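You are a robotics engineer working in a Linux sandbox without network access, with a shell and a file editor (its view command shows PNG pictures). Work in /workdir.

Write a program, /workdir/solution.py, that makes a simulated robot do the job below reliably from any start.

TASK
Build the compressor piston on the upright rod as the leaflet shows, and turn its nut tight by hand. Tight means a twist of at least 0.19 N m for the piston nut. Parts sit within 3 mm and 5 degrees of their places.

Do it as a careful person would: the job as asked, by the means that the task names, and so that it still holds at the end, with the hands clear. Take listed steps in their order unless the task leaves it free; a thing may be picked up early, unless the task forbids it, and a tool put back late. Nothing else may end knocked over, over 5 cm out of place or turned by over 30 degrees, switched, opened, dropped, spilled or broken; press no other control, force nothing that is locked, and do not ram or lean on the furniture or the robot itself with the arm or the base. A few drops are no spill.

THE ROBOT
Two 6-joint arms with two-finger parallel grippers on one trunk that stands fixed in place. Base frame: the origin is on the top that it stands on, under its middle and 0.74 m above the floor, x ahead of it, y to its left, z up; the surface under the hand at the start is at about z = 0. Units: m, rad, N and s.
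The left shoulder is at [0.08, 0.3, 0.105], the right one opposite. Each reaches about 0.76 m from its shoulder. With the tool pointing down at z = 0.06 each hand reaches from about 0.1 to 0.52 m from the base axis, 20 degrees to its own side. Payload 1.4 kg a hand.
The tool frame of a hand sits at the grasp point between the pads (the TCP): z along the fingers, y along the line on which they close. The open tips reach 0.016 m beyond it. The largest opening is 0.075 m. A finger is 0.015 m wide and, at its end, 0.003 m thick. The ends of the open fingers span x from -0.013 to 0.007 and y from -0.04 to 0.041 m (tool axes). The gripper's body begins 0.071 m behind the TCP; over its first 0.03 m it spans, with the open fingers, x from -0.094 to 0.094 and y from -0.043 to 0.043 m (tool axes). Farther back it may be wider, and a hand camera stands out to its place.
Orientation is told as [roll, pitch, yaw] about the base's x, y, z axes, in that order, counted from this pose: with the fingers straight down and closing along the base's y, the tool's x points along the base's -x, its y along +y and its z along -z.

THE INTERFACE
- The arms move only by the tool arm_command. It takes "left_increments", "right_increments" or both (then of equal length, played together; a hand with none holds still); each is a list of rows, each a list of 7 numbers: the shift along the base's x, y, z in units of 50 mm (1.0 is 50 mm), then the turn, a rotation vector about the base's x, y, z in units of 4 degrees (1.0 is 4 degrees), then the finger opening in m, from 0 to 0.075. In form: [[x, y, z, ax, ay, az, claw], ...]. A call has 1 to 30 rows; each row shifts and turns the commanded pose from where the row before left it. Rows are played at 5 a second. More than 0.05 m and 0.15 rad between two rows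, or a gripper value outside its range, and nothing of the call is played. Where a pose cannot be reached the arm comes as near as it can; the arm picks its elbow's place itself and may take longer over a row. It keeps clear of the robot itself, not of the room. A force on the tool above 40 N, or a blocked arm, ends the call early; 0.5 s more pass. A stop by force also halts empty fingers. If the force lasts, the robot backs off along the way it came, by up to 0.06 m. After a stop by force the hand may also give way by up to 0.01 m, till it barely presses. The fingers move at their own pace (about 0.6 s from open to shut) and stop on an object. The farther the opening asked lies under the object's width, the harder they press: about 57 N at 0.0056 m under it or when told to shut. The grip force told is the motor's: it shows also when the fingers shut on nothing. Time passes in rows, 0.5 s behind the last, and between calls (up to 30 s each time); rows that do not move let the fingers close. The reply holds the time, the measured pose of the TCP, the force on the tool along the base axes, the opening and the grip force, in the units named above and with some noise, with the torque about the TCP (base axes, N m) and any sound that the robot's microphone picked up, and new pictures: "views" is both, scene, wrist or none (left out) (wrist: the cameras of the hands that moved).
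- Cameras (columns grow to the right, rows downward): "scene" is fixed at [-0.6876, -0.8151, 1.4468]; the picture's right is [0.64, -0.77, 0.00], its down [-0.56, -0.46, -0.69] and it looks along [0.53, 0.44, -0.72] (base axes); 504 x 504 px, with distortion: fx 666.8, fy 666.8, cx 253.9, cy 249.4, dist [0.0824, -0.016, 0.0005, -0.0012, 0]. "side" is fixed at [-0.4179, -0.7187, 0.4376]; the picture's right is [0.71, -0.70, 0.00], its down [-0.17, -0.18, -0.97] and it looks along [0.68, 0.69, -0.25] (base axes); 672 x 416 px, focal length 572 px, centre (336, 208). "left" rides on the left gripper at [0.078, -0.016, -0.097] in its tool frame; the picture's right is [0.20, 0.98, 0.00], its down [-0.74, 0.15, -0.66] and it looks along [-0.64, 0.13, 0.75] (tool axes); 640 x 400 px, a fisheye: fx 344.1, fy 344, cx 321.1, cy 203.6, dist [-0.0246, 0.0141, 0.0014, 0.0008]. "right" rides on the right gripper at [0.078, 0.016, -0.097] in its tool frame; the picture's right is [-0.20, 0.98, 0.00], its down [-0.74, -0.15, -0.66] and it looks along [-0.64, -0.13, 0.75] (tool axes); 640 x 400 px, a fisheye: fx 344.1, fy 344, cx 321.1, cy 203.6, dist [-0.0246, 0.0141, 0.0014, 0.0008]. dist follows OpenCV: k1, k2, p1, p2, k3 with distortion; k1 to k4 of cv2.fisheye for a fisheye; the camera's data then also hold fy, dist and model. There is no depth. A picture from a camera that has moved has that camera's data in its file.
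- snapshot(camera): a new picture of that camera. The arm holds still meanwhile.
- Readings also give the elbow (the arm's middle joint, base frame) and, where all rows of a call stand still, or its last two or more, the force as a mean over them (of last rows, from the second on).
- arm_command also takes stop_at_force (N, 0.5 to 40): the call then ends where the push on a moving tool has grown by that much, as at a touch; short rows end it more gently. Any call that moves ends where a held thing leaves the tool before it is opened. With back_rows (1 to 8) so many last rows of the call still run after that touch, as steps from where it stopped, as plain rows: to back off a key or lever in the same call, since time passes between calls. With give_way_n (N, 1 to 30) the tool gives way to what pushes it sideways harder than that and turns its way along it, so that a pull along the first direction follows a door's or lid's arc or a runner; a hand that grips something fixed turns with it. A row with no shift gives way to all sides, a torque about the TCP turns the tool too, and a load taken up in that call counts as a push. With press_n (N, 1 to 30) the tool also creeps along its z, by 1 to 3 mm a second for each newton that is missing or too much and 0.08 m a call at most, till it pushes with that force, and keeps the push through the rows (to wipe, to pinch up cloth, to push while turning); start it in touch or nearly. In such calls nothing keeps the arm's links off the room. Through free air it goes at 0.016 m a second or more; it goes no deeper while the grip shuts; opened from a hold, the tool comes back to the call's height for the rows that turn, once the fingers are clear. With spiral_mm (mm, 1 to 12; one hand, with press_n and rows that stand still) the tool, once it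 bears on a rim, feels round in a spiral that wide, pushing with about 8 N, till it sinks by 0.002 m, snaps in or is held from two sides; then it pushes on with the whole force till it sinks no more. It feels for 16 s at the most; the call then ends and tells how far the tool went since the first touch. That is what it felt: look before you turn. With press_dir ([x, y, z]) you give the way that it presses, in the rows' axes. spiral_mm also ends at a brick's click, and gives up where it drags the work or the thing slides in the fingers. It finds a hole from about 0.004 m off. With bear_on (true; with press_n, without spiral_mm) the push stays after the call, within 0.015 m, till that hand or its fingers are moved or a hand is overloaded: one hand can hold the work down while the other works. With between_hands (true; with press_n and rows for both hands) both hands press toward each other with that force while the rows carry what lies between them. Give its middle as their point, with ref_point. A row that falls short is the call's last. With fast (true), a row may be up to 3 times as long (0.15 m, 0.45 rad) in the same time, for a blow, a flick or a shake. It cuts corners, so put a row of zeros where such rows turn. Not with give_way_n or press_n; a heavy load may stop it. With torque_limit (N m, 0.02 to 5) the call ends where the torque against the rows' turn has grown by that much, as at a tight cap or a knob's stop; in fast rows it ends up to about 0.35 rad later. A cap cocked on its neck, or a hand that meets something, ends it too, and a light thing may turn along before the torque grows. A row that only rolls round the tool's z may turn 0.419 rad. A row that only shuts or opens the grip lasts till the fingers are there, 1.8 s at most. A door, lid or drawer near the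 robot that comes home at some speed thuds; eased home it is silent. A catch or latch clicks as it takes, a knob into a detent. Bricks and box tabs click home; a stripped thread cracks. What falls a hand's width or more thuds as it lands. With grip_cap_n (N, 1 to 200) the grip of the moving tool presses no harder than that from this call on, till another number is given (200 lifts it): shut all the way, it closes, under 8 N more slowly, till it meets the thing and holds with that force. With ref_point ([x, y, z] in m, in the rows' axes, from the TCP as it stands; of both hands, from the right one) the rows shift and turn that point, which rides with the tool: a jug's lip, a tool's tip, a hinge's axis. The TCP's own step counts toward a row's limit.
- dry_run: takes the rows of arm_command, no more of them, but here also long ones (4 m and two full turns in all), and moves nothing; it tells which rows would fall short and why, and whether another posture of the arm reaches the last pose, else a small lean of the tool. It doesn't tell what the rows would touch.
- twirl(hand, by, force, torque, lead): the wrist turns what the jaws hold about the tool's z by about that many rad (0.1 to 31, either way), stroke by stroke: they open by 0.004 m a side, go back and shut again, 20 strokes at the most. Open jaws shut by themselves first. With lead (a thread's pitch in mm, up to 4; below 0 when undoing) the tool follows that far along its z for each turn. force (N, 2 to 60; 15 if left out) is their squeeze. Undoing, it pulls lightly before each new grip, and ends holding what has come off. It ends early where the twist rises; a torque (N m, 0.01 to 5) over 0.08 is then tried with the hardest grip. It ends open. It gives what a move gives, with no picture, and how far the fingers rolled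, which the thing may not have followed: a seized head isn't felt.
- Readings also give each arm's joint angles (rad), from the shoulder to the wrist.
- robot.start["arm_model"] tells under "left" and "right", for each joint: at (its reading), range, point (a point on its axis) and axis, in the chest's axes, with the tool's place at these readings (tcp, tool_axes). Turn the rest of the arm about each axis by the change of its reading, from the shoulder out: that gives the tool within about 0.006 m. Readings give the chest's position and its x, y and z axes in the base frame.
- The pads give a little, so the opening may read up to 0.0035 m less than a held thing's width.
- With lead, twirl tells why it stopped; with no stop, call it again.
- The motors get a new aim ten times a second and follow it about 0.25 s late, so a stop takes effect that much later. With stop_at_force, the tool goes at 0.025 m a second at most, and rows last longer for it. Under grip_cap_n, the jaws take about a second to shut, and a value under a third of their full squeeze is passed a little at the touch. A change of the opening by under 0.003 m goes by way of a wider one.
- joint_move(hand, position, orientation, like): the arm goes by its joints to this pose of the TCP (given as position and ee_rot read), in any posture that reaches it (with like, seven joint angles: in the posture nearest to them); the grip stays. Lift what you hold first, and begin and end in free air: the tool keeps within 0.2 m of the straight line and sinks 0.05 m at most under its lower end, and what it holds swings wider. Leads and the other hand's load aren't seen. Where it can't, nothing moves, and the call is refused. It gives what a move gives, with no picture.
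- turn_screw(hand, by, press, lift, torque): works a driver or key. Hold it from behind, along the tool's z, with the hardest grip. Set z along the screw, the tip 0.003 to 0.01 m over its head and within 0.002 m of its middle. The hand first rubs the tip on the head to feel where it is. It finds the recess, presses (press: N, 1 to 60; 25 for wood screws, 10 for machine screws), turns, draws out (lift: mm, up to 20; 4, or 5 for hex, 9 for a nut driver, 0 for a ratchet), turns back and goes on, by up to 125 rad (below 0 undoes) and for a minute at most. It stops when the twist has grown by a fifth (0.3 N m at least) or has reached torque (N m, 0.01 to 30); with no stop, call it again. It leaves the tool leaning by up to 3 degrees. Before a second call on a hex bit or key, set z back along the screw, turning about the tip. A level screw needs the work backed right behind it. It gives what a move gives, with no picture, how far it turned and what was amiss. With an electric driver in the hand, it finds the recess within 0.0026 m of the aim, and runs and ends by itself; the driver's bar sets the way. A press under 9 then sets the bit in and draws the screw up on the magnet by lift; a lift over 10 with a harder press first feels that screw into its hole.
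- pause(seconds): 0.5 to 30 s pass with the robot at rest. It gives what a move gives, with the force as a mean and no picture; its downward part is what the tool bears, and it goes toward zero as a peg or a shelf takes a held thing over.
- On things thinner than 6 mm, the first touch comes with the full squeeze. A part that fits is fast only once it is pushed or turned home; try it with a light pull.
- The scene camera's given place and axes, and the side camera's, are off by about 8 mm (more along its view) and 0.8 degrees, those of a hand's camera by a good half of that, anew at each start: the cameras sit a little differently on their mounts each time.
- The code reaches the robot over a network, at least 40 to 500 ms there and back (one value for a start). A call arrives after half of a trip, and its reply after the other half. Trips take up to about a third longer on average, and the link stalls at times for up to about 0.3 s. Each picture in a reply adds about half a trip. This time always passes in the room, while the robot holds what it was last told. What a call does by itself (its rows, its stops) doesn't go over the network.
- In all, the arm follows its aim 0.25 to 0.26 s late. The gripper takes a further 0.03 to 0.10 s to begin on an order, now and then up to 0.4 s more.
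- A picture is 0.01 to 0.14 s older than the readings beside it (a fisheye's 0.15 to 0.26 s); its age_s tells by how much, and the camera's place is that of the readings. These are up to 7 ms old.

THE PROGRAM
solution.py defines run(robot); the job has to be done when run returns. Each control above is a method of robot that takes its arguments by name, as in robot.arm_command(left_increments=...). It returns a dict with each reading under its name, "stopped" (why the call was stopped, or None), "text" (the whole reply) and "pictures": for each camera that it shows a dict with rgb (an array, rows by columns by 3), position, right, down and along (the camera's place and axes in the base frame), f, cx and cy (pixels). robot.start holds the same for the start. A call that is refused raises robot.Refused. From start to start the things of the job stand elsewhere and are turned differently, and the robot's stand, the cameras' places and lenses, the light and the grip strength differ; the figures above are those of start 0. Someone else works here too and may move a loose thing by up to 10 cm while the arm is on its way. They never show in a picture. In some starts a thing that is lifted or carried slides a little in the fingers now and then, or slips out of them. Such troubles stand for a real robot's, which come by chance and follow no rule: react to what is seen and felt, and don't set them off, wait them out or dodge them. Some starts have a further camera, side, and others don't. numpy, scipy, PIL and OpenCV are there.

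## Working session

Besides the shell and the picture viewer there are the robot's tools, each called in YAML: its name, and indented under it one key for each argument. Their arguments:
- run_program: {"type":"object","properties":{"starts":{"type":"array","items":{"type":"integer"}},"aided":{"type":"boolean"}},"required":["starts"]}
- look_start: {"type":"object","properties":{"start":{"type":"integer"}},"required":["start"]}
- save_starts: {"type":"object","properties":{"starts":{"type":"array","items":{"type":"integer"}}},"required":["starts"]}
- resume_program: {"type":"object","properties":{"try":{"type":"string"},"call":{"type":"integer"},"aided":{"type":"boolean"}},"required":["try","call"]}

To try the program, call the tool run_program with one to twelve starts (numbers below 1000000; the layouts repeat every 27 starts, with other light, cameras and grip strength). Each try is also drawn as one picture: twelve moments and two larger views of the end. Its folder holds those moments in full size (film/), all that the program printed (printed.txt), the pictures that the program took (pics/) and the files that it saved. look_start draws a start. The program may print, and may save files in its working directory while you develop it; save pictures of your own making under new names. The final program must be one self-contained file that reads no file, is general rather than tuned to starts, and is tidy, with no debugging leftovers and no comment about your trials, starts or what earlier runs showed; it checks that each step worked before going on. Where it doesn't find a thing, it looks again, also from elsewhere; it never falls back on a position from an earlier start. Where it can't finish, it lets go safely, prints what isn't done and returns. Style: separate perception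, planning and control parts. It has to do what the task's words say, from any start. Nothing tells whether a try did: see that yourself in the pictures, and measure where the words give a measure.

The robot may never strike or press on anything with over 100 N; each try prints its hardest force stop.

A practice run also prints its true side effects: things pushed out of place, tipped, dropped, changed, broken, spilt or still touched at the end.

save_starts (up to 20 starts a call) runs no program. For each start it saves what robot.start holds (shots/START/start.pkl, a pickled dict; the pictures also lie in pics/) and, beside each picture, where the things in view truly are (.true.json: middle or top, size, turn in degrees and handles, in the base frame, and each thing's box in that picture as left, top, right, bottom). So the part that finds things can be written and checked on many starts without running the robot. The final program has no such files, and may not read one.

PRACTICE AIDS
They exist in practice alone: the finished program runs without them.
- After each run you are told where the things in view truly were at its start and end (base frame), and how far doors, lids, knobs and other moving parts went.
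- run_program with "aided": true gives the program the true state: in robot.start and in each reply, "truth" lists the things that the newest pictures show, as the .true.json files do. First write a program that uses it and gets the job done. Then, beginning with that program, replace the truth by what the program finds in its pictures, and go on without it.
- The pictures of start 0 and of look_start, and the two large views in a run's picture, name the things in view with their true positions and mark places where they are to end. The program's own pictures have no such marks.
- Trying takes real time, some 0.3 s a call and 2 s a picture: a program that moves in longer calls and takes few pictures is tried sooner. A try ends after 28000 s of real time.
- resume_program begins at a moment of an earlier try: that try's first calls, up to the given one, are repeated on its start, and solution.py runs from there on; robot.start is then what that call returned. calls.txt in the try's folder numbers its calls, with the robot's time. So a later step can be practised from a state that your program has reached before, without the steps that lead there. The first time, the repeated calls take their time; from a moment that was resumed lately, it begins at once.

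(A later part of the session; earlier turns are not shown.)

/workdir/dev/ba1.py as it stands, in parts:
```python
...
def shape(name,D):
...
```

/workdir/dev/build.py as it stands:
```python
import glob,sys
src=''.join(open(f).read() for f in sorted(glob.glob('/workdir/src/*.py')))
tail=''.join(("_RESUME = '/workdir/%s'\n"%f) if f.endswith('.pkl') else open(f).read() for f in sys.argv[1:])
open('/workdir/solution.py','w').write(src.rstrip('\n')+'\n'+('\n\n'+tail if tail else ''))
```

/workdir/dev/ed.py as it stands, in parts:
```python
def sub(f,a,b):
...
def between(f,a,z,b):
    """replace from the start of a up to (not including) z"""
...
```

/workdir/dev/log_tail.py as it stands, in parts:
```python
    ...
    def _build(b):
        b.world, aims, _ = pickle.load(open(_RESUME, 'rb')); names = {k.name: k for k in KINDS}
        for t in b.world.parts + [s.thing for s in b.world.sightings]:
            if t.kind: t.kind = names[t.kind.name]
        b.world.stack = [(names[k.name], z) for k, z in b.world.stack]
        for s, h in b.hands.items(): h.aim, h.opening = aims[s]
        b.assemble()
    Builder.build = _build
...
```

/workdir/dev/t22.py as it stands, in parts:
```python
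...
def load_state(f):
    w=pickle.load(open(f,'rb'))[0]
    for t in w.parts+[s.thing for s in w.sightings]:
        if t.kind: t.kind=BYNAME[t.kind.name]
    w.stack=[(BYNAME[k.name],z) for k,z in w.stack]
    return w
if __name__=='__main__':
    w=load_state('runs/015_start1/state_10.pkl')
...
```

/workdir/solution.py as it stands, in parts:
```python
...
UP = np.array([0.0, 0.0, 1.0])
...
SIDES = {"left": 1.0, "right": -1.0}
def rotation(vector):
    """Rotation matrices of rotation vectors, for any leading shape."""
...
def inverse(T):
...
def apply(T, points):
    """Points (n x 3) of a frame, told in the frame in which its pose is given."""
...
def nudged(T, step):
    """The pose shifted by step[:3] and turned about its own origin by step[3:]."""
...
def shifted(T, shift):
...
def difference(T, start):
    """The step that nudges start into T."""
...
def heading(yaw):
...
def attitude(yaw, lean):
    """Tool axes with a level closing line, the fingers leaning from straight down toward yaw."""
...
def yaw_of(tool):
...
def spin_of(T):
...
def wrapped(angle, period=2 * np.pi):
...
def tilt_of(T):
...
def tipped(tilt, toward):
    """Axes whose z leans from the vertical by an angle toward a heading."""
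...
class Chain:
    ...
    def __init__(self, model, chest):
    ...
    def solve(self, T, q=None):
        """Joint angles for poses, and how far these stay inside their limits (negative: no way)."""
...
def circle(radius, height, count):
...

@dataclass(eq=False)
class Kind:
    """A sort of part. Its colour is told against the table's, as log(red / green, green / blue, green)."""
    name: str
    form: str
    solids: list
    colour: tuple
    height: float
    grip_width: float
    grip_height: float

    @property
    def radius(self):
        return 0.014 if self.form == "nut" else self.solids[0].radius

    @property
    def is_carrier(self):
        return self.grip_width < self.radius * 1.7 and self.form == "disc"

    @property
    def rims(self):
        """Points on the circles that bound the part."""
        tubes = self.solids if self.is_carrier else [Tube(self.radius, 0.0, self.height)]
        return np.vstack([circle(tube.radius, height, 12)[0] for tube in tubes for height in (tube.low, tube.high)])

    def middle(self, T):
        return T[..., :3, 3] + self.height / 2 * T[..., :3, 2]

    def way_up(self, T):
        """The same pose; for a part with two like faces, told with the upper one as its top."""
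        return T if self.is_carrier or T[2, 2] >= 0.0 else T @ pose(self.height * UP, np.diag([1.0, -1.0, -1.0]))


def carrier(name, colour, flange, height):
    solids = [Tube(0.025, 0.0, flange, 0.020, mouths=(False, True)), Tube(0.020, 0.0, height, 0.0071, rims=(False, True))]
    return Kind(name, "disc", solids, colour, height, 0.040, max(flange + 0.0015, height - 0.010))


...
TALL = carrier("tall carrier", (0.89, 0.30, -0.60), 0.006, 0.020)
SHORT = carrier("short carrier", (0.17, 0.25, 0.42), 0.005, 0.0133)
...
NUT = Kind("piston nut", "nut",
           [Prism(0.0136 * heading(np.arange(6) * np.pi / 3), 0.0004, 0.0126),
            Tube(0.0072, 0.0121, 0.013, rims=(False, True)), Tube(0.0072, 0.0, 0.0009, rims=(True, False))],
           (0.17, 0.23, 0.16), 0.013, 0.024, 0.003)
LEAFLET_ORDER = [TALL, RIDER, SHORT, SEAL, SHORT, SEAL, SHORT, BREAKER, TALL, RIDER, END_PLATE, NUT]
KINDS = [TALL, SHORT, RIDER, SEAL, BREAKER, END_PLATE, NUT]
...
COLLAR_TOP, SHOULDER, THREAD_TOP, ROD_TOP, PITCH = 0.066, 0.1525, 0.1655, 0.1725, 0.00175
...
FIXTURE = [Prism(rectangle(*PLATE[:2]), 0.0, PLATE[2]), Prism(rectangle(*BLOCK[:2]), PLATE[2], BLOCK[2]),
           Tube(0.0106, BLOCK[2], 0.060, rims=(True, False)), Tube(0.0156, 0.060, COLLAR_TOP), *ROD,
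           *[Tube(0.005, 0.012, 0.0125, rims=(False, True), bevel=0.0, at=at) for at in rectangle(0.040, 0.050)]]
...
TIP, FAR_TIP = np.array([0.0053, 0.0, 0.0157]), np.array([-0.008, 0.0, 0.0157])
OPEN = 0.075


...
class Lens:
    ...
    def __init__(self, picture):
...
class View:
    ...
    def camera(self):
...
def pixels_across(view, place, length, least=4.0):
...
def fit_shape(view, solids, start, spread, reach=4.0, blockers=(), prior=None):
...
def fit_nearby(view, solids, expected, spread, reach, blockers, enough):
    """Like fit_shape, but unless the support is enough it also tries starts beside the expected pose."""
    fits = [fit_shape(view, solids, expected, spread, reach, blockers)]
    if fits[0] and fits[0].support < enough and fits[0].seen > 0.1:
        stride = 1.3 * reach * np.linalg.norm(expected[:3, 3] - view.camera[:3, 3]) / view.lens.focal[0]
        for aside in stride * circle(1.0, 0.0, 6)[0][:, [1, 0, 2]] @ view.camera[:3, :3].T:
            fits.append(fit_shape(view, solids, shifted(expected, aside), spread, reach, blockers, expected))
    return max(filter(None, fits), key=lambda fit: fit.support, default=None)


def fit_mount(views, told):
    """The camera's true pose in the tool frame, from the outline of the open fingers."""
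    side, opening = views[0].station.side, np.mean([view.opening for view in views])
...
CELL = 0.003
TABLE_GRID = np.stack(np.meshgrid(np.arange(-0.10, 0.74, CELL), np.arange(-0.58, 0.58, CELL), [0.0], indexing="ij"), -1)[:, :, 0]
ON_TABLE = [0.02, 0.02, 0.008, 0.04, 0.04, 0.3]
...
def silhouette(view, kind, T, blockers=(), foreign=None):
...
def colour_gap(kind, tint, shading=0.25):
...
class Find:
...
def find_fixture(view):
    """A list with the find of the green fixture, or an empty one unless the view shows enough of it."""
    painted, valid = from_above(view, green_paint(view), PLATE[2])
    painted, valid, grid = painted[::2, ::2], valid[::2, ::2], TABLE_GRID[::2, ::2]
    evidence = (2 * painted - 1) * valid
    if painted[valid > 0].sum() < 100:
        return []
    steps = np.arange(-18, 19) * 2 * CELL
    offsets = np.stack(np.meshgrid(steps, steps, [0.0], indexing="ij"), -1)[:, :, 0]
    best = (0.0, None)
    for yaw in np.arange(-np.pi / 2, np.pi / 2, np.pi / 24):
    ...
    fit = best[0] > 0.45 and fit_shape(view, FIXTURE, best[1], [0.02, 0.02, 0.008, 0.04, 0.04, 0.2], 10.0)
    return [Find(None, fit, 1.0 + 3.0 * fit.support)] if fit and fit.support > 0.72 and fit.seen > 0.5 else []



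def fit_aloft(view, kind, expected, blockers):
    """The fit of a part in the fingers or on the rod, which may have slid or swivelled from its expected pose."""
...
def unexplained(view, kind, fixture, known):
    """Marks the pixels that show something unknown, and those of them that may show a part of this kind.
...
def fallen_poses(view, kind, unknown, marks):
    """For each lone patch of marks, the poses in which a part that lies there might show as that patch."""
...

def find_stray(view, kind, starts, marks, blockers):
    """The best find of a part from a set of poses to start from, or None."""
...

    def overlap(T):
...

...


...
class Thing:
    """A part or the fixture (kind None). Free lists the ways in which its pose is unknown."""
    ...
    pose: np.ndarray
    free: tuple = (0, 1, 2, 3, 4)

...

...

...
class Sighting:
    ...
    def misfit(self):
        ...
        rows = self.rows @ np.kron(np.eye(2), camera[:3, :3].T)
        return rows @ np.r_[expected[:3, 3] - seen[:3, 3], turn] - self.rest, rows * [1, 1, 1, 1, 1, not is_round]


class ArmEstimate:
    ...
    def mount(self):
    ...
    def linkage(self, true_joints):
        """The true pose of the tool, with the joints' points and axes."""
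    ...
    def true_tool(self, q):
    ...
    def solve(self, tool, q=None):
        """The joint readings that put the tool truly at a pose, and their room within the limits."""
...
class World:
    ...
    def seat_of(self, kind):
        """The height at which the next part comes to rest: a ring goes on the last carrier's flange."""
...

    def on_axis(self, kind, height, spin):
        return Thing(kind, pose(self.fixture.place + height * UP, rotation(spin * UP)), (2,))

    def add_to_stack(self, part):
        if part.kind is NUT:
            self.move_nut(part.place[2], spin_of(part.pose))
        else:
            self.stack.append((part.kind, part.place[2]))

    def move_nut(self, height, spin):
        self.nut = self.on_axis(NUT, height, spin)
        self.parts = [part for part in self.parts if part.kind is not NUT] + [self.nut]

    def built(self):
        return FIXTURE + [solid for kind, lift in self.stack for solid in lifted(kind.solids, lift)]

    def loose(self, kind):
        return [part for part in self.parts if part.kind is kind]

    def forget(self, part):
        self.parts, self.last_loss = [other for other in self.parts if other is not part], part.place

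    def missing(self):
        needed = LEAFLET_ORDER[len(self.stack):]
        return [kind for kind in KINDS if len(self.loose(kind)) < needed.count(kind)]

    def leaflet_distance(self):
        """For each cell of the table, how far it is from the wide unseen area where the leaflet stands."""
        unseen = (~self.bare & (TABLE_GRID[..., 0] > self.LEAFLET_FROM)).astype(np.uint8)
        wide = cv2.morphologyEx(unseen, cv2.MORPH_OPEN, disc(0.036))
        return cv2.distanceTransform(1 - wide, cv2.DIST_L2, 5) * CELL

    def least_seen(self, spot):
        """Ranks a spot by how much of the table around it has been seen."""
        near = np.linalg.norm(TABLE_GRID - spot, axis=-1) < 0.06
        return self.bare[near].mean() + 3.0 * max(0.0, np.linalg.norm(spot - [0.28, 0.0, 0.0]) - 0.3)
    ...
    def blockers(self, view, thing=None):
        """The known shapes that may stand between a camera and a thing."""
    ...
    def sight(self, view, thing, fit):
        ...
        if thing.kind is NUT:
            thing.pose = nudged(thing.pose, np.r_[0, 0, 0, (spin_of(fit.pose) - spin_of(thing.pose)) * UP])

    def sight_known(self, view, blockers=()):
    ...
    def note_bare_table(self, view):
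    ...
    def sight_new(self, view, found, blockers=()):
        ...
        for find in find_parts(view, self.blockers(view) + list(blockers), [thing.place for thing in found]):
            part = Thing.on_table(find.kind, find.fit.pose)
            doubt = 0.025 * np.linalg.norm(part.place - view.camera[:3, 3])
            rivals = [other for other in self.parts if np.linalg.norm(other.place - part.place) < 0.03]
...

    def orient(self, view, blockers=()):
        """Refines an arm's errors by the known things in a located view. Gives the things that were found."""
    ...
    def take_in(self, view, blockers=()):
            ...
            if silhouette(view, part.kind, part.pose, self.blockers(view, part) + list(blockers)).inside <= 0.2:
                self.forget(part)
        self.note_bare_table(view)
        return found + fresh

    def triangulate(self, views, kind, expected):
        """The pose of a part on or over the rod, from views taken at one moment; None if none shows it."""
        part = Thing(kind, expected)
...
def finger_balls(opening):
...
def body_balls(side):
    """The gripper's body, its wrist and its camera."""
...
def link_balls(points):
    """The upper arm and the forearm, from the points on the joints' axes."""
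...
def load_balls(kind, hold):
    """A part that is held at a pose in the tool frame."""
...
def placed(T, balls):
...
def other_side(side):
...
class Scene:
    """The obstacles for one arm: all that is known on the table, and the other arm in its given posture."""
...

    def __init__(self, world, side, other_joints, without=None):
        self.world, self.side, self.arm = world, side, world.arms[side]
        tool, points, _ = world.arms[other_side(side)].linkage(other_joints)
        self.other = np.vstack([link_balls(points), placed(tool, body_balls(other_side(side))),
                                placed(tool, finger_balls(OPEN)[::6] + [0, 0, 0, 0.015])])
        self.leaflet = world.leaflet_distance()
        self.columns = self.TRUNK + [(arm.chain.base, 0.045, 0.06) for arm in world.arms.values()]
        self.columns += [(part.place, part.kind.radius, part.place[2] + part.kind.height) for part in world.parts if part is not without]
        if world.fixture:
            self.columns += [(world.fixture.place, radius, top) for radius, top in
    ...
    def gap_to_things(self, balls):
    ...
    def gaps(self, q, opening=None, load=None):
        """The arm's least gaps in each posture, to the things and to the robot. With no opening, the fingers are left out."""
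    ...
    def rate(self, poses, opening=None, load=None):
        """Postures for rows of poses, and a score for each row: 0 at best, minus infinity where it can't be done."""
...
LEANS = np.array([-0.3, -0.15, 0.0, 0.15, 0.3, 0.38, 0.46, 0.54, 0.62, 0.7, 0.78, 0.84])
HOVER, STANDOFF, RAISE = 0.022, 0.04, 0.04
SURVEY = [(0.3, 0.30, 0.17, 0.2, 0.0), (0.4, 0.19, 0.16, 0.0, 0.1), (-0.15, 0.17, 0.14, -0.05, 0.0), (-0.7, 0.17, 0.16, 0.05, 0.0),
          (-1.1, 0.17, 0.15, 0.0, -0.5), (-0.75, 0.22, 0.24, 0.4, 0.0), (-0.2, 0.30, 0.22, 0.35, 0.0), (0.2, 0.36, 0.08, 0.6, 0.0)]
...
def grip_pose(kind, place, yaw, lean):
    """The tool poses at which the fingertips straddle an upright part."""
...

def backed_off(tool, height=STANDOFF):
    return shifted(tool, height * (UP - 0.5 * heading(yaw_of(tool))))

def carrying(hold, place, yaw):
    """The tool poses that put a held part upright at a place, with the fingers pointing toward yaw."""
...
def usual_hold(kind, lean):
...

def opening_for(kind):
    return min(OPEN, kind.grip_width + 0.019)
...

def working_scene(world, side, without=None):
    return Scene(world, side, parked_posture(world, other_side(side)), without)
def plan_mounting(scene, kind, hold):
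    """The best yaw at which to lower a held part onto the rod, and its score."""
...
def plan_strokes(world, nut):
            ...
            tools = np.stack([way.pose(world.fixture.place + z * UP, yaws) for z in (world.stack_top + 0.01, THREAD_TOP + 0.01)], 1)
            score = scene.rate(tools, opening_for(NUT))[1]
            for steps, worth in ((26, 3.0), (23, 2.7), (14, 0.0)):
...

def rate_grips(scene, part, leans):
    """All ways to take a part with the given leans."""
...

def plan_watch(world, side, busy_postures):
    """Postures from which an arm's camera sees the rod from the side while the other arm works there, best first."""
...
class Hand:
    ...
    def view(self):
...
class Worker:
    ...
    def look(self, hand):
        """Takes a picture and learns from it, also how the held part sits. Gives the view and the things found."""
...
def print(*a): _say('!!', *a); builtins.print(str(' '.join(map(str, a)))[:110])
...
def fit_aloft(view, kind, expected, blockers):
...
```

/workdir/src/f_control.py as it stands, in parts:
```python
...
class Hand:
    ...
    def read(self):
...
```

```bash
cd /workdir; export OMP_NUM_THREADS=1; cp -r src dev/src_017; PYTHONPATH=dev python - <<'E'
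from ed import *
# ---------- shapes
between('b','    def way_up(self, T):','def carrier(name','''    @property
    def flip(self):
        return pose(self.height * UP, np.diag([1.0, -1.0, -1.0]))

    def way_up(self, T, up=UP):
        """The same pose; for a part with two like faces, told with the upper one as its top."""
        return T if self.is_carrier or T[:3, 2] @ up >= 0.0 else T @ self.flip


''')
# ---------- perception
sub('c','np.arange(-0.58, 0.58, CELL)','np.arange(-0.70, 0.70, CELL)')
sub('c','''fit.seen > 0.5 else []



''','''fit.seen > 0.5 else []


''')
sub('c','''default=None)



# ---- Finding a part that has fallen''','''default=None)


# ---- Finding a part that has fallen''')
between('c','def find_stray(',None,'''def find_fallen(view, kind, starts, marks, blockers):
    """The finds of a part on or near the table, from a set of poses to start from."""
    middle = kind.middle(starts[0])
    asides = 0.2 * kind.radius * circle(1.0, 0.0, 6)[0] @ view.camera[:3, :3].T

    def overlap(T):
        return silhouette(view, kind, T, (), marks).contrast

    for start in sorted(starts, key=lambda T: -overlap(T))[:36]:
        start = max([start, *shifted(start, asides)], key=overlap)
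        fit = fit_shape(view, kind.solids, start, [0.008] * 3 + [0.25] * 3, pixels_across(view, middle, 0.004), blockers)
        if fit and fit.seen > 0.65 and fit.support > 0.68 and -0.006 < apply(fit.pose, kind.rims)[:, 2].min() < 0.025:
            outline = silhouette(view, kind, fit.pose, blockers, marks)
            if outline.contrast > 0.6 and colour_gap(kind, outline.tint, 0.6) < 4.0:
                yield Find(kind, fit, 3.0 * fit.support + outline.contrast + 0.8 * np.log(fit.points))


def find_perched(view, kind, starts, blockers):
    """The finds of a part that has stayed on the rod or the stack, from a set of poses to start from."""
    for start in starts:
        fit = fit_shape(view, kind.solids, start, [0.004] * 3 + [0.12] * 3, pixels_across(view, start[:3, 3], 0.003), blockers)
        if fit and fit.seen > 0.5 and fit.support > 0.75:
            outline = silhouette(view, kind, fit.pose, blockers)
            if outline.inside > 0.8 and colour_gap(kind, outline.tint, 0.6) < 4.0:
                yield Find(kind, fit, 3.0 * fit.support + outline.inside + 0.8 * np.log(fit.points))
''')
# ---------- estimation
between('d','    free: tuple = (0, 1, 2, 3, 4)','@dataclass(eq=False)\nclass Sighting','''    free: tuple = (0, 1, 2, 3, 4, 5)

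    @classmethod
    def on_table(cls, kind, T):
        return cls(kind, T).laid_flat()

    def laid_flat(self):
        self.pose, self.free = pose(self.place * [1, 1, 0], rotation(spin_of(self.pose) * UP)), (0, 1, 5)
        return self

    @property
    def place(self):
        return self.pose[:3, 3]

    @property
    def middle(self):
        return self.kind.middle(self.pose)

    @property
    def outline(self):
        return apply(self.pose, self.kind.rims)

    @property
    def lies_flat(self):
        return 2 not in self.free


''')
sub('d','''        return rows @ np.r_[expected[:3, 3] - seen[:3, 3], turn] - self.rest, rows * [1, 1, 1, 1, 1, not is_round]
''','''        idle = np.r_[0.0, 0.0, 0.0, is_round * expected[:3, 2]]
        return rows @ np.r_[expected[:3, 3] - seen[:3, 3], turn] - self.rest, rows - np.outer(rows @ idle, idle)
''')
between('d','    def on_axis(self','    def move_nut','''    def on_axis(self, kind, height, spin):
        return Thing(kind, pose(self.fixture.place + height * UP, rotation(spin * UP)), (2,))

    def is_over_stack(self, point):
        return np.linalg.norm((point - self.fixture.place)[:2]) < 0.035 and point[2] > COLLAR_TOP

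    def is_seated(self, kind, T):
        """Whether a pose is that of the next part in its place; the nut may be anywhere on its thread."""
        if T is None:
            return False
        seat = self.seat_of(kind)
        height = np.clip(T[2, 3], self.stack_top if kind is NUT else seat, seat)
        return tilt_of(T) < 0.06 and np.abs(T[:3, 3] - self.fixture.place - height * UP).max() < 0.002

    def perches(self, kind):
        """Poses in which the next part may have come to rest after a fall onto the rod."""
        seat = self.seat_of(kind)
        levels = [self.stack_top] if kind.form == "ring" else np.arange(ROD_TOP, self.stack_top, -0.005)
        offsets, tilts, level = {"ring": ((0.005, 0.012), (0.0, 0.18, 0.36), self.stack_top),
                                 "disc": ((0.004,), (0.2, 0.4), ROD_TOP), "nut": ((0.021,), (0.0,), self.stack_top)}[kind.form]
        poses = [pose(height * UP) for height in (seat, *levels)]
        poses += [pose(offset * heading(toward) + (level - 0.015 * tilt) * UP, tipped(tilt, toward))
                  for offset in offsets for tilt in tilts for toward in np.arange(0.0, 6.2, np.pi / (9 if kind is NUT else 4))]
        if kind is NUT:
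            poses += [T @ pose(axes=rotation(np.pi / 6 * UP)) for T in poses]
        return shifted(np.array(poses), self.fixture.place)

    def add_to_stack(self, part):
        self.parts = [other for other in self.parts if other is not part]
        if part.kind is NUT:
            self.move_nut(np.clip(part.place[2], self.stack_top, THREAD_TOP), spin_of(part.pose))
        else:
            self.stack.append((part.kind, self.seat_of(part.kind)))

''')
sub('d','''        self.parts, self.last_loss = [other for other in self.parts if other is not part], part.place

    def missing(self):
        needed = LEAFLET_ORDER[len(self.stack):]
        return [kind for kind in KINDS if len(self.loose(kind)) < needed.count(kind)]
''','''        self.parts, self.last_loss = [other for other in self.parts if other is not part], part.place
        if part is self.nut:
            self.nut = None

    @property
    def needed(self):
        return LEAFLET_ORDER[len(self.stack):]

    def missing(self):
        return [kind for kind in KINDS if len(self.loose(kind)) < self.needed.count(kind)]
''')
sub('d','''            thing.pose = nudged(thing.pose, np.r_[0, 0, 0, (spin_of(fit.pose) - spin_of(thing.pose)) * UP])
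''','''            turn = wrapped(spin_of(inverse(thing.pose) @ fit.pose), np.pi / 3)
            thing.pose = thing.pose @ pose(axes=rotation(turn * UP))
''')
sub('d','''            part = Thing.on_table(find.kind, find.fit.pose)
            doubt''','''            part = Thing(find.kind, find.fit.pose) if find.fit.pose[2, 3] > 0.008 else Thing.on_table(find.kind, find.fit.pose)
            doubt''')
sub('d','''    def orient(self, view, blockers=()):''','''    def known_outlines(self):
        """The points round each known thing but the fixture's green base, each with a kind of its colour."""
        parts = self.parts + [self.on_axis(kind, lift, 0.0) for kind, lift in self.stack]
        steel = [np.vstack([circle(tube.radius, z, 8)[0] + tube.at for z in (tube.low, tube.high)]) for tube in FIXTURE[2:]]
        return [(part.outline, part.kind) for part in parts] + [(apply(self.fixture.pose, points), SHORT) for points in steel]

    def find_stray(self, view, kind):
        """The best find of a further part of a kind that lies in any way, or None."""
        finds, (unknown, marks) = [], unexplained(view, kind, self.fixture.pose, self.known_outlines())
        for starts in fallen_poses(view, kind, unknown, marks):
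            near = [(part.kind.solids, part.pose) for part in self.parts if np.linalg.norm(part.place - starts[0, :3, 3]) < 0.07]
            finds += find_fallen(view, kind, starts, marks, self.blockers(view) + near)
        if kind is self.needed[0] and np.linalg.norm(view.camera[:3, 3] - self.fixture.place - self.stack_top * UP) < 0.35:
            finds += [find for find in find_perched(view, kind, self.perches(kind), self.blockers(view))
                      if find.fit.pose[2, 3] > min(self.seat_of(kind), self.stack_top) - 0.003]
        fresh = [find for find in finds if all(np.linalg.norm(kind.middle(find.fit.pose) - part.middle) > 0.012 for part in self.parts)]
        return max(fresh, key=lambda find: find.score, default=None)

    def sight_stray(self, view):
        """Adds a missing part that a view shows lying in any way. Gives that part, or None."""
        for kind in self.missing() if self.fixture else []:
            find = self.find_stray(view, kind)
            if find:
                start = kind.way_up(find.fit.pose)
                part, fit = Thing(kind, start), fit_aloft(view, kind, start, self.blockers(view))
                if fit:
                    self.parts.append(part)
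                    self.sight(view, part, fit)
                    return part
        return None

    def orient(self, view, blockers=()):''')
sub('d','''                self.forget(part)
        self.note_bare_table(view)
''','''                self.forget(part)
        for part in found:
            if not part.lies_flat and tilt_of(part.pose) < 0.08 and part.place[2] < 0.003:
                part.laid_flat()
        self.note_bare_table(view)
''')
# ---------- planning
sub('e','''    def __init__(self, world, side, other_joints, without=None):
        self.world, self.side, self.arm = world, side, world.arms[side]
        tool, points, _ = world.arms[other_side(side)].linkage(other_joints)
        self.other = np.vstack([link_balls(points), placed(tool, body_balls(other_side(side))),
                                placed(tool, finger_balls(OPEN)[::6] + [0, 0, 0, 0.015])])
''','''    def __init__(self, world, side, other_joints, without=None, fingers_may_meet=False):
        self.world, self.side, self.arm = world, side, world.arms[side]
        tool, points, _ = world.arms[other_side(side)].linkage(other_joints)
        fingers = [] if fingers_may_meet else [placed(tool, finger_balls(OPEN)[::6] + [0, 0, 0, 0.015])]
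        self.other = np.vstack([link_balls(points), placed(tool, body_balls(other_side(side))), *fingers])
''')
sub('e','''        self.columns += [(part.place, part.kind.radius, part.place[2] + part.kind.height) for part in world.parts if part is not without]
''','''        self.columns += [(part.middle, part.kind.radius, part.outline[:, 2].max()) for part in world.parts if part is not without]
''')
between('e','def backed_off(tool','def carrying(','''def rim_pose(kind, yaw, lean):
    """The tool poses, in a part's own frame, at which the pads meet its widest rim from any side."""
    axes = attitude(yaw, lean)
    return pose(kind.solids[0].high / 2 * UP - axes @ PAD, axes)


def backed_off(tool, height=STANDOFF, slant=0.5):
    """The tool drawn up and back, squarely to the line on which its fingers close."""
    way, closing = UP - slant * heading(yaw_of(tool)), tool[..., :3, 1]
    return shifted(tool, height * (way - (way * closing).sum(-1, keepdims=True) * closing))


def drawn_back(tool, distance):
    return tool @ pose(-distance * UP)


''')
between('e','def opening_for(kind)','def working_scene','''def opening_for(width):
    return min(OPEN, width + 0.019)


def excess_lean(hold):
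    """By how much the hand would have to lean farther than the table lets it, to set a held part down upright."""
    lean = np.arctan2(-hold[0, 2], -hold[2, 2])
    return lean - np.clip(lean, *TABLE_LEANS)


def needs_handover(kind, hold):
    return kind.is_carrier and abs(excess_lean(hold)) > 0.6


def resting_frame(kind, width, hold):
    """The frame in the tool that meets the table when a held part is set down, as nearly upright as may be."""
    if abs(excess_lean(hold)) > 1.05:
        hold = hold @ kind.flip
    axes = rotation([0.0, -excess_lean(hold), 0.0]) @ hold[:3, :3]
    points, middle = np.vstack([apply(hold, kind.rims), finger_balls(width)[:, :3]]), kind.middle(hold)
    return pose(middle + ((points - middle) @ axes[:, 2]).min() * axes[:, 2], axes)


# ---- Choices ----

@dataclass
class Grip:
    """A way to take a part: the tool's pose in the part's frame, and the width that the jaws meet there."""
    side: str
    part: Thing
    local: np.ndarray
    width: float
    score: float

    @property
    def pose(self):
        return self.part.pose @ self.local

    @property
    def opening(self):
        return opening_for(self.width) if self.part.lies_flat else self.width + 0.013

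    def likeness(self, other):
        step = difference(self.pose, other.pose)
        return (self.side == other.side and np.linalg.norm(step[:3]) < 0.025) * np.exp(-(step[3:] @ step[3:]) / 0.3 ** 2)


''')
sub('e','scene.rate(tools, opening_for(NUT))[1]','scene.rate(tools, NUT_OPENING)[1]')
sub('e','''HOVER, STANDOFF, RAISE = 0.022, 0.04, 0.04
''','''TABLE_LEANS = (-0.5, 0.84)
HOVER, STANDOFF, RAISE, NUT_OPENING = 0.022, 0.04, 0.04, 0.043
''')
sub('b','''OPEN = 0.075
''','''PAD, OPEN = np.array([-0.0015, 0.0, 0.0095]), 0.075
''')
between('e','def rate_grips(','def plan_watch','''def flat_grips(scene, part, worth):
    """The grips from above for a part that lies flat, each worth as much as its lean."""
    bearing, spin = scene.arm.chain.bearing(part.place), spin_of(part.pose)
    turns = np.linspace(-1.6, 1.6, 17)
    if part.kind is NUT:
        turns = wrapped(spin - bearing, np.pi / 3) + np.arange(-2, 3) * np.pi / 3
    return [Grip(scene.side, part, grip_pose(part.kind, np.zeros(3), bearing + turn - spin, lean), part.kind.grip_width, worth[lean])
            for turn in turns for lean in LEANS]


def stray_grips(scene, part):
    """The grips for a part that lies in any way. Those that make it easy to set it upright are worth most."""
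    kind, yaws, grips = part.kind, np.arange(24) * np.pi / 12, []
    ways = [(grip_pose(kind, lift * UP, yaws, np.full(24, lean)), kind.grip_width, -150.0 * lift)
            for lift in (0.0, 0.003) for lean in LEANS]
    ways += [(rim_pose(kind, yaws, np.full(24, lean)), 2 * kind.radius, -0.7) for lean in np.arange(-3.1, 3.1, 0.15)]
    for poses, width, worth in ways:
        for local in poses[(part.pose @ poses)[:, 2, 2] < -0.6]:
            grip, hold = Grip(scene.side, part, local, width, 0.0), kind.way_up(inverse(local), -UP)
            effort = 2.5 if needs_handover(kind, hold) else 3.0 * abs(excess_lean(hold))
            grip.score = 20.0 + worth - effort - 1.5 * abs(grip.pose[2, 1]) + grip.pose[2, 2] * -1.0
            if effort < 2.7 and apply(grip.pose, finger_balls(grip.opening)[:, :3])[:, 2].min() > 0.001:
                grips.append(grip)
    return grips


def rate_grips(scene, grips):
    """Those of a part's grips that the arm can do, with their ease added to their scores."""
    if not grips:
        return []
    part, tools, rated = grips[0].part, np.stack([grip.pose for grip in grips]), []
    lift = max(RAISE, scene.world.is_over_stack(part.middle) * (ROD_TOP + HOVER - part.place[2]))
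    turns = wrapped(yaw_of(tools) - scene.arm.chain.bearing(part.place))
    for opening in {grip.opening for grip in grips}:
        chosen = np.flatnonzero([grip.opening == opening for grip in grips])
        tool = tools[chosen]
        eases = scene.rate(np.stack([tool, backed_off(tool), shifted(tool, lift * UP)], 1), opening)[1] - 0.25 * turns[chosen] ** 2
        rated += [replace(grips[i], score=grips[i].score + ease) for i, ease in zip(chosen, eases) if ease > -np.inf]
    return rated


def plan_grips(world, kind, tried):
    """The ways to take a part of a kind, best first. Those that let it go straight onto the rod rank higher."""
    grips = []
    for side in SIDES:
        scene, worth = working_scene(world, side), {lean: -3.5 - 0.5 * abs(lean - 0.3) for lean in LEANS}
        for lean in LEANS[LEANS > 0.2]:
            worth[lean] = max(worth[lean], plan_mounting(scene, kind, usual_hold(kind, lean))[1] - 0.8 * lean)
        for part in world.loose(kind):
            scene = working_scene(world, side, part)
            grips += rate_grips(scene, flat_grips(scene, part, worth) if part.lies_flat else stray_grips(scene, part))
    return sorted(grips, key=lambda grip: 2.0 * sum(grip.likeness(other) for other in tried) - grip.score)


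def plan_handover(world, side, kind, width, hold):
    """How a held carrier can pass to the other hand: the giver's posture and the taker's pose in the part's frame, or None."""
    toward = -SIDES[side] * np.array([0.9, 1.3, 1.7, 2.1])
    axes = np.array([tipped(tilt, way) @ rotation(spin * UP) for tilt in (0.7, 1.0, 1.3, 1.6, 1.9) for way in toward
                     for spin in np.arange(12) * np.pi / 6])
    parts = np.vstack([pose(place, axes) for place in ([0.2, 0.0, 0.22], [0.3, 0.0, 0.27], [0.4, 0.0, 0.24])])
    q, eases = working_scene(world, side).rate((parts @ inverse(hold))[:, None], width, load_balls(kind, hold))
    turn, lean = (x.ravel() for x in np.meshgrid(np.radians([-120, -90, -60, 60, 90, 120]), [0.38, 0.54, 0.7]))
    locals_ = grip_pose(kind, np.zeros(3), yaw_of(inverse(hold)) + turn, lean)
    best = (-np.inf, None)
    for i in np.flatnonzero(eases > max(-3.0, eases.max() - 1.0)):
        scene, tool = Scene(world, other_side(side), q[i, 0], fingers_may_meet=True), parts[i] @ locals_
        postures, score = scene.rate(np.stack([tool, drawn_back(tool, STANDOFF)], 1), opening_for(kind.grip_width))
        twist = np.abs(postures[:, 0] - scene.arm.chain.home)[:, 4:].sum(1) + np.abs(q[i, 0] - world.arms[side].chain.home)[4:].sum()
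        score = score + eases[i] - 2.0 * np.cos(turn) ** 2 - lean - 0.3 * twist
        best = max(best, (score.max(), (q[i, 0], locals_[score.argmax()])), key=lambda entry: entry[0])
    return best[1]


def plan_set_down(scene, kind, width, hold):
    """A free spot for a held part from where it is easy to take again, and the hand's yaw there; or None."""
    chain, sign = scene.arm.chain, SIDES[scene.side]
    outward, radius = (x.ravel() for x in np.meshgrid(np.linspace(-1.1, 0.2, 14), np.linspace(0.24, 0.42, 7)))
    spots = chain.base + radius[:, None] * heading(sign * outward)
    approach = spots[:, None] - np.multiply.outer([0.0, 0.06, 0.12], heading(sign * outward)).swapaxes(0, 1)
    free = scene.gap_to_things(np.concatenate([approach, np.zeros(approach.shape[:-1] + (1,))], -1) + [0, 0, 0.001, 0])
    cells = np.round((spots[:, :2] - TABLE_GRID[0, 0, :2]) / CELL).astype(int)
    on_table = cv2.erode(scene.world.bare.astype(np.uint8), np.ones((25, 25)))[tuple(cells.T)] > 0
    tool = carrying(resting_frame(kind, width, hold), spots, sign * outward)
    _, score = scene.rate(np.stack([tool, backed_off(tool), shifted(tool, RAISE * UP)], 1), opening_for(width), load_balls(kind, hold))
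    score = score + 20 * np.minimum(free, 0.06) - 3 * np.abs(radius - 0.35) - 2.0 * ~on_table
    return (spots[score.argmax()], sign * outward[score.argmax()]) if score.max() > -np.inf else None


def plan_looks(world, spot, earlier):
    """Arms and postures with a good view of a spot, best first. Places far from the earlier cameras rank higher."""
    looks = []
    turn, lean, distance = (x.ravel() for x in np.meshgrid(np.linspace(-1.5, 1.5, 7), [-0.7, -0.45, -0.2, 0.05, 0.3], [0.2, 0.27, 0.36]))
    for side, arm in world.arms.items():
        axes = attitude(arm.chain.bearing(spot) + turn, lean)
        sight = axes @ arm.mount[:3, :3] @ np.array([0.0, -0.3, 0.95])
        eyes = spot - distance[:, None] * sight
        tool, scene = pose(eyes - axes @ arm.mount[:3, 3], axes), working_scene(world, side)
        q, score = scene.rate(tool[:, None], OPEN)
        lines = spot + 0.01 * UP - (distance[:, None] * np.linspace(0.1, 0.8, 15))[..., None] * sight[:, None]
        hidden = scene.gap_to_things(np.concatenate([lines, np.zeros(lines.shape[:-1] + (1,))], -1)) < 0.0
        known = np.max([0.0 * turn] + [np.exp(-((eyes - eye) ** 2).sum(1) / 0.1 ** 2) for eye in earlier], 0)
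        score = score - 0.3 * np.abs(turn) - 3 * distance - sight[:, 2] - 2.0 * hidden - known
        looks += [(score[i], side, q[i, 0]) for i in np.flatnonzero((score > -np.inf) & (tool[:, 2, 3] > 0.08))]
    return [look[1:] for look in sorted(looks, key=lambda look: -look[0])[:4]]


''')
E
cat > dev/t32.py <<'E'
from t22 import *
import solution
w=load_state('runs/017_start8/state_6.pkl')
for kind in (SHORT,TALL):
  for side in SIDES:
    for lean in (-0.5,0,0.4,0.8,1.4,-1.4):
        local=rim_pose(kind,0.3,np.pi+lean); hold=inverse(local); t0=time.time()
        p=plan_handover(w,side,kind,0.05,hold)
        if p is None: print(kind.name,side,lean,None); continue
        q,loc=p; T=w.arms[side].true_tool(q)@hold; q2,room=w.arms[other_side(side)].solve(T@loc)
        sc=Scene(w,other_side(side),q,fingers_may_meet=True)
        print(kind.name[:5],side[0],lean,'%.0fs'%(time.time()-t0),T[:3,3],T[:3,2],q,q2,'%.2f'%room,'lean %.2f turn %.0f'%(np.arctan2(-inverse(loc)[0,2],-inverse(loc)[2,2]),np.degrees(wrapped(yaw_of(loc)-yaw_of(local)))),sc.gaps(q2[None],0.059).ravel()*1000,flush=True)
  break
E
python dev/build.py; cd dev; PYTHONPATH=/workdir/dev; cd ..; PYTHONPATH=dev python dev/t32.py
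```

```text
Traceback (most recent call last):
  File "/workdir/dev/t32.py", line 1, in <module>
    from t22 import *
  File "/workdir/dev/t22.py", line 1, in <module>
    from off import *
  File "/workdir/dev/off.py", line 2, in <module>
    from solution import *
  File "/workdir/solution.py", line 9, in <module>
    import cv2
ModuleNotFoundError: No module named 'cv2'
```

```bash
cd /workdir; export OMP_NUM_THREADS=1; python dev/t32.py
```

```text
Traceback (most recent call last):
  File "/workdir/dev/t32.py", line 8, in <module>
    p=plan_handover(w,side,kind,0.05,hold)
  File "/workdir/solution.py", line 1571, in plan_handover
    q, eases = working_scene(world, side).rate((parts @ inverse(hold))[:, None], width, load_balls(kind, hold))
               ~~~~~~~~~~~~~^^^^^^^^^^^^^
  File "/workdir/solution.py", line 1464, in working_scene
    return Scene(world, side, parked_posture(world, other_side(side)), without)
  File "/workdir/solution.py", line 1310, in __init__
    self.leaflet = world.leaflet_distance()
                   ~~~~~~~~~~~~~~~~~~~~~~^^
  File "/workdir/solution.py", line 1048, in leaflet_distance
    unseen = (~self.bare & (TABLE_GRID[..., 0] > self.LEAFLET_FROM)).astype(np.uint8)
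              ~~~~~~~~~~~^~~~~~~~~~~~~~~~~~~~~~~~~~~~~~~~~~~~~~~~~~
ValueError: operands could not be broadcast together with shapes (280,387) (280,467) 
```

```bash
cd /workdir; export OMP_NUM_THREADS=1; python - <<'E'
s=open('dev/t22.py').read()
s=s.replace("    return w\n","    if w.bare.shape[1]==387: w.bare=np.pad(w.bare,((0,0),(40,40)))\n    return w\n",1); open('dev/t22.py','w').write(s)
s=open('dev/log_tail.py').read()
s=s.replace("        for s, h in b.hands.items(): h.aim, h.opening = aims[s]\n","        if b.world.bare.shape[1] == 387: b.world.bare = np.pad(b.world.bare, ((0, 0), (40, 40)))\n        for s, h in b.hands.items(): h.aim, h.opening = aims[s]\n        globals().get('_AFTER', lambda b: None)(b)\n",1); open('dev/log_tail.py','w').write(s)
E
python dev/t32.py
```

```text
short l -0.5 6s [0.3  0.   0.27] [ 0.17 -0.62  0.76] [ 0.84 -0.3   2.74 -1.3   1.44 -0.35] [0.56 0.03 1.38 0.98 0.85 0.14] 0.56 lean 0.38 turn 90 [88.58 44.19]
short l 0 5s [ 0.3  -0.    0.27] [ 0.6  -0.75  0.27] [ 0.79 -0.44  2.65 -0.92  1.49  0.36] [0.39 0.12 1.54 0.89 0.46 0.8 ] 0.43 lean 0.54 turn 90 [72.54 59.82]
short l 0.4 4s [0.3  0.   0.27] [-0.5  -0.86 -0.03] [0.41 0.13 1.72 0.73 0.36 1.23] [ 0.81 -0.5   2.75 -1.03  1.58  0.79] 0.30 lean 0.38 turn -90 [56.36 56.65]
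short l 0.8 2s [ 0.3  -0.    0.27] [-0.12 -0.96  0.27] [ 0.69 -0.37  2.67 -0.86  1.39  1.81] [ 0.46 -0.37  2.43 -0.72  0.61  0.26] 0.57 lean 0.38 turn -90 [64.5  43.26]
short l 1.4 1s [ 0.3  -0.    0.27] [-0.49 -0.83  0.27] [ 0.8  -0.53  2.47 -0.21  1.64  1.85] [ 0.76 -0.6   2.52 -0.49  1.34  0.25] 0.54 lean 0.38 turn -90 [86.33 27.4 ]
short l -1.4 4s [0.4  0.   0.24] [-0.33 -0.56  0.76] [ 0.75 -0.19  2.34 -0.58  1.54 -0.72] [ 0.58 -0.04  1.67  0.43  1.22 -0.  ] 1.11 lean 0.38 turn 90 [61.55 12.76]
short r -0.5 5s [0.3  0.   0.27] [0.17 0.62 0.76] [ 0.81 -0.33  2.74 -1.3   1.32 -0.21] [0.56 0.04 1.37 1.01 0.93 0.15] 0.52 lean 0.38 turn -90 [109.62  43.77]
short r 0 4s [0.3  0.   0.27] [0.6  0.75 0.27] [ 0.89 -0.47  2.65 -0.92  1.54 -0.05] [0.37 0.04 1.8  0.38 0.33 0.69] 0.29 lean 0.54 turn -90 [91.19 58.69]
short r 0.4 3s [ 0.3  -0.    0.27] [-0.5   0.86 -0.03] [0.41 0.14 1.68 0.81 0.32 1.28] [ 0.81 -0.49  2.74 -0.96  1.65  0.8 ] 0.31 lean 0.38 turn 90 [97.37 55.92]
short r 0.8 2s [ 0.4  -0.    0.24] [-0.5   0.86 -0.03] [0.36 0.28 1.45 0.77 0.68 1.37] [ 0.54 -0.02  2.57 -1.27  1.39  0.88] 0.26 lean 0.38 turn 90 [69.37 45.78]
short r 1.4 1s [ 0.3  -0.    0.27] [-0.49  0.83  0.27] [ 0.9  -0.28  2.77 -1.23  1.81  1.76] [ 0.7  -0.57  2.51 -0.49  1.17 -0.22] 0.55 lean 0.38 turn 90 [101.62  30.63]
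short r -1.4 4s [0.3  0.   0.27] [-0.33  0.56  0.76] [ 1.03 -0.52  2.37 -0.27  1.71 -0.63] [ 0.81 -0.29  1.76  0.6   1.49  0.12] 0.94 lean 0.38 turn -90 [117.05  17.42]
```

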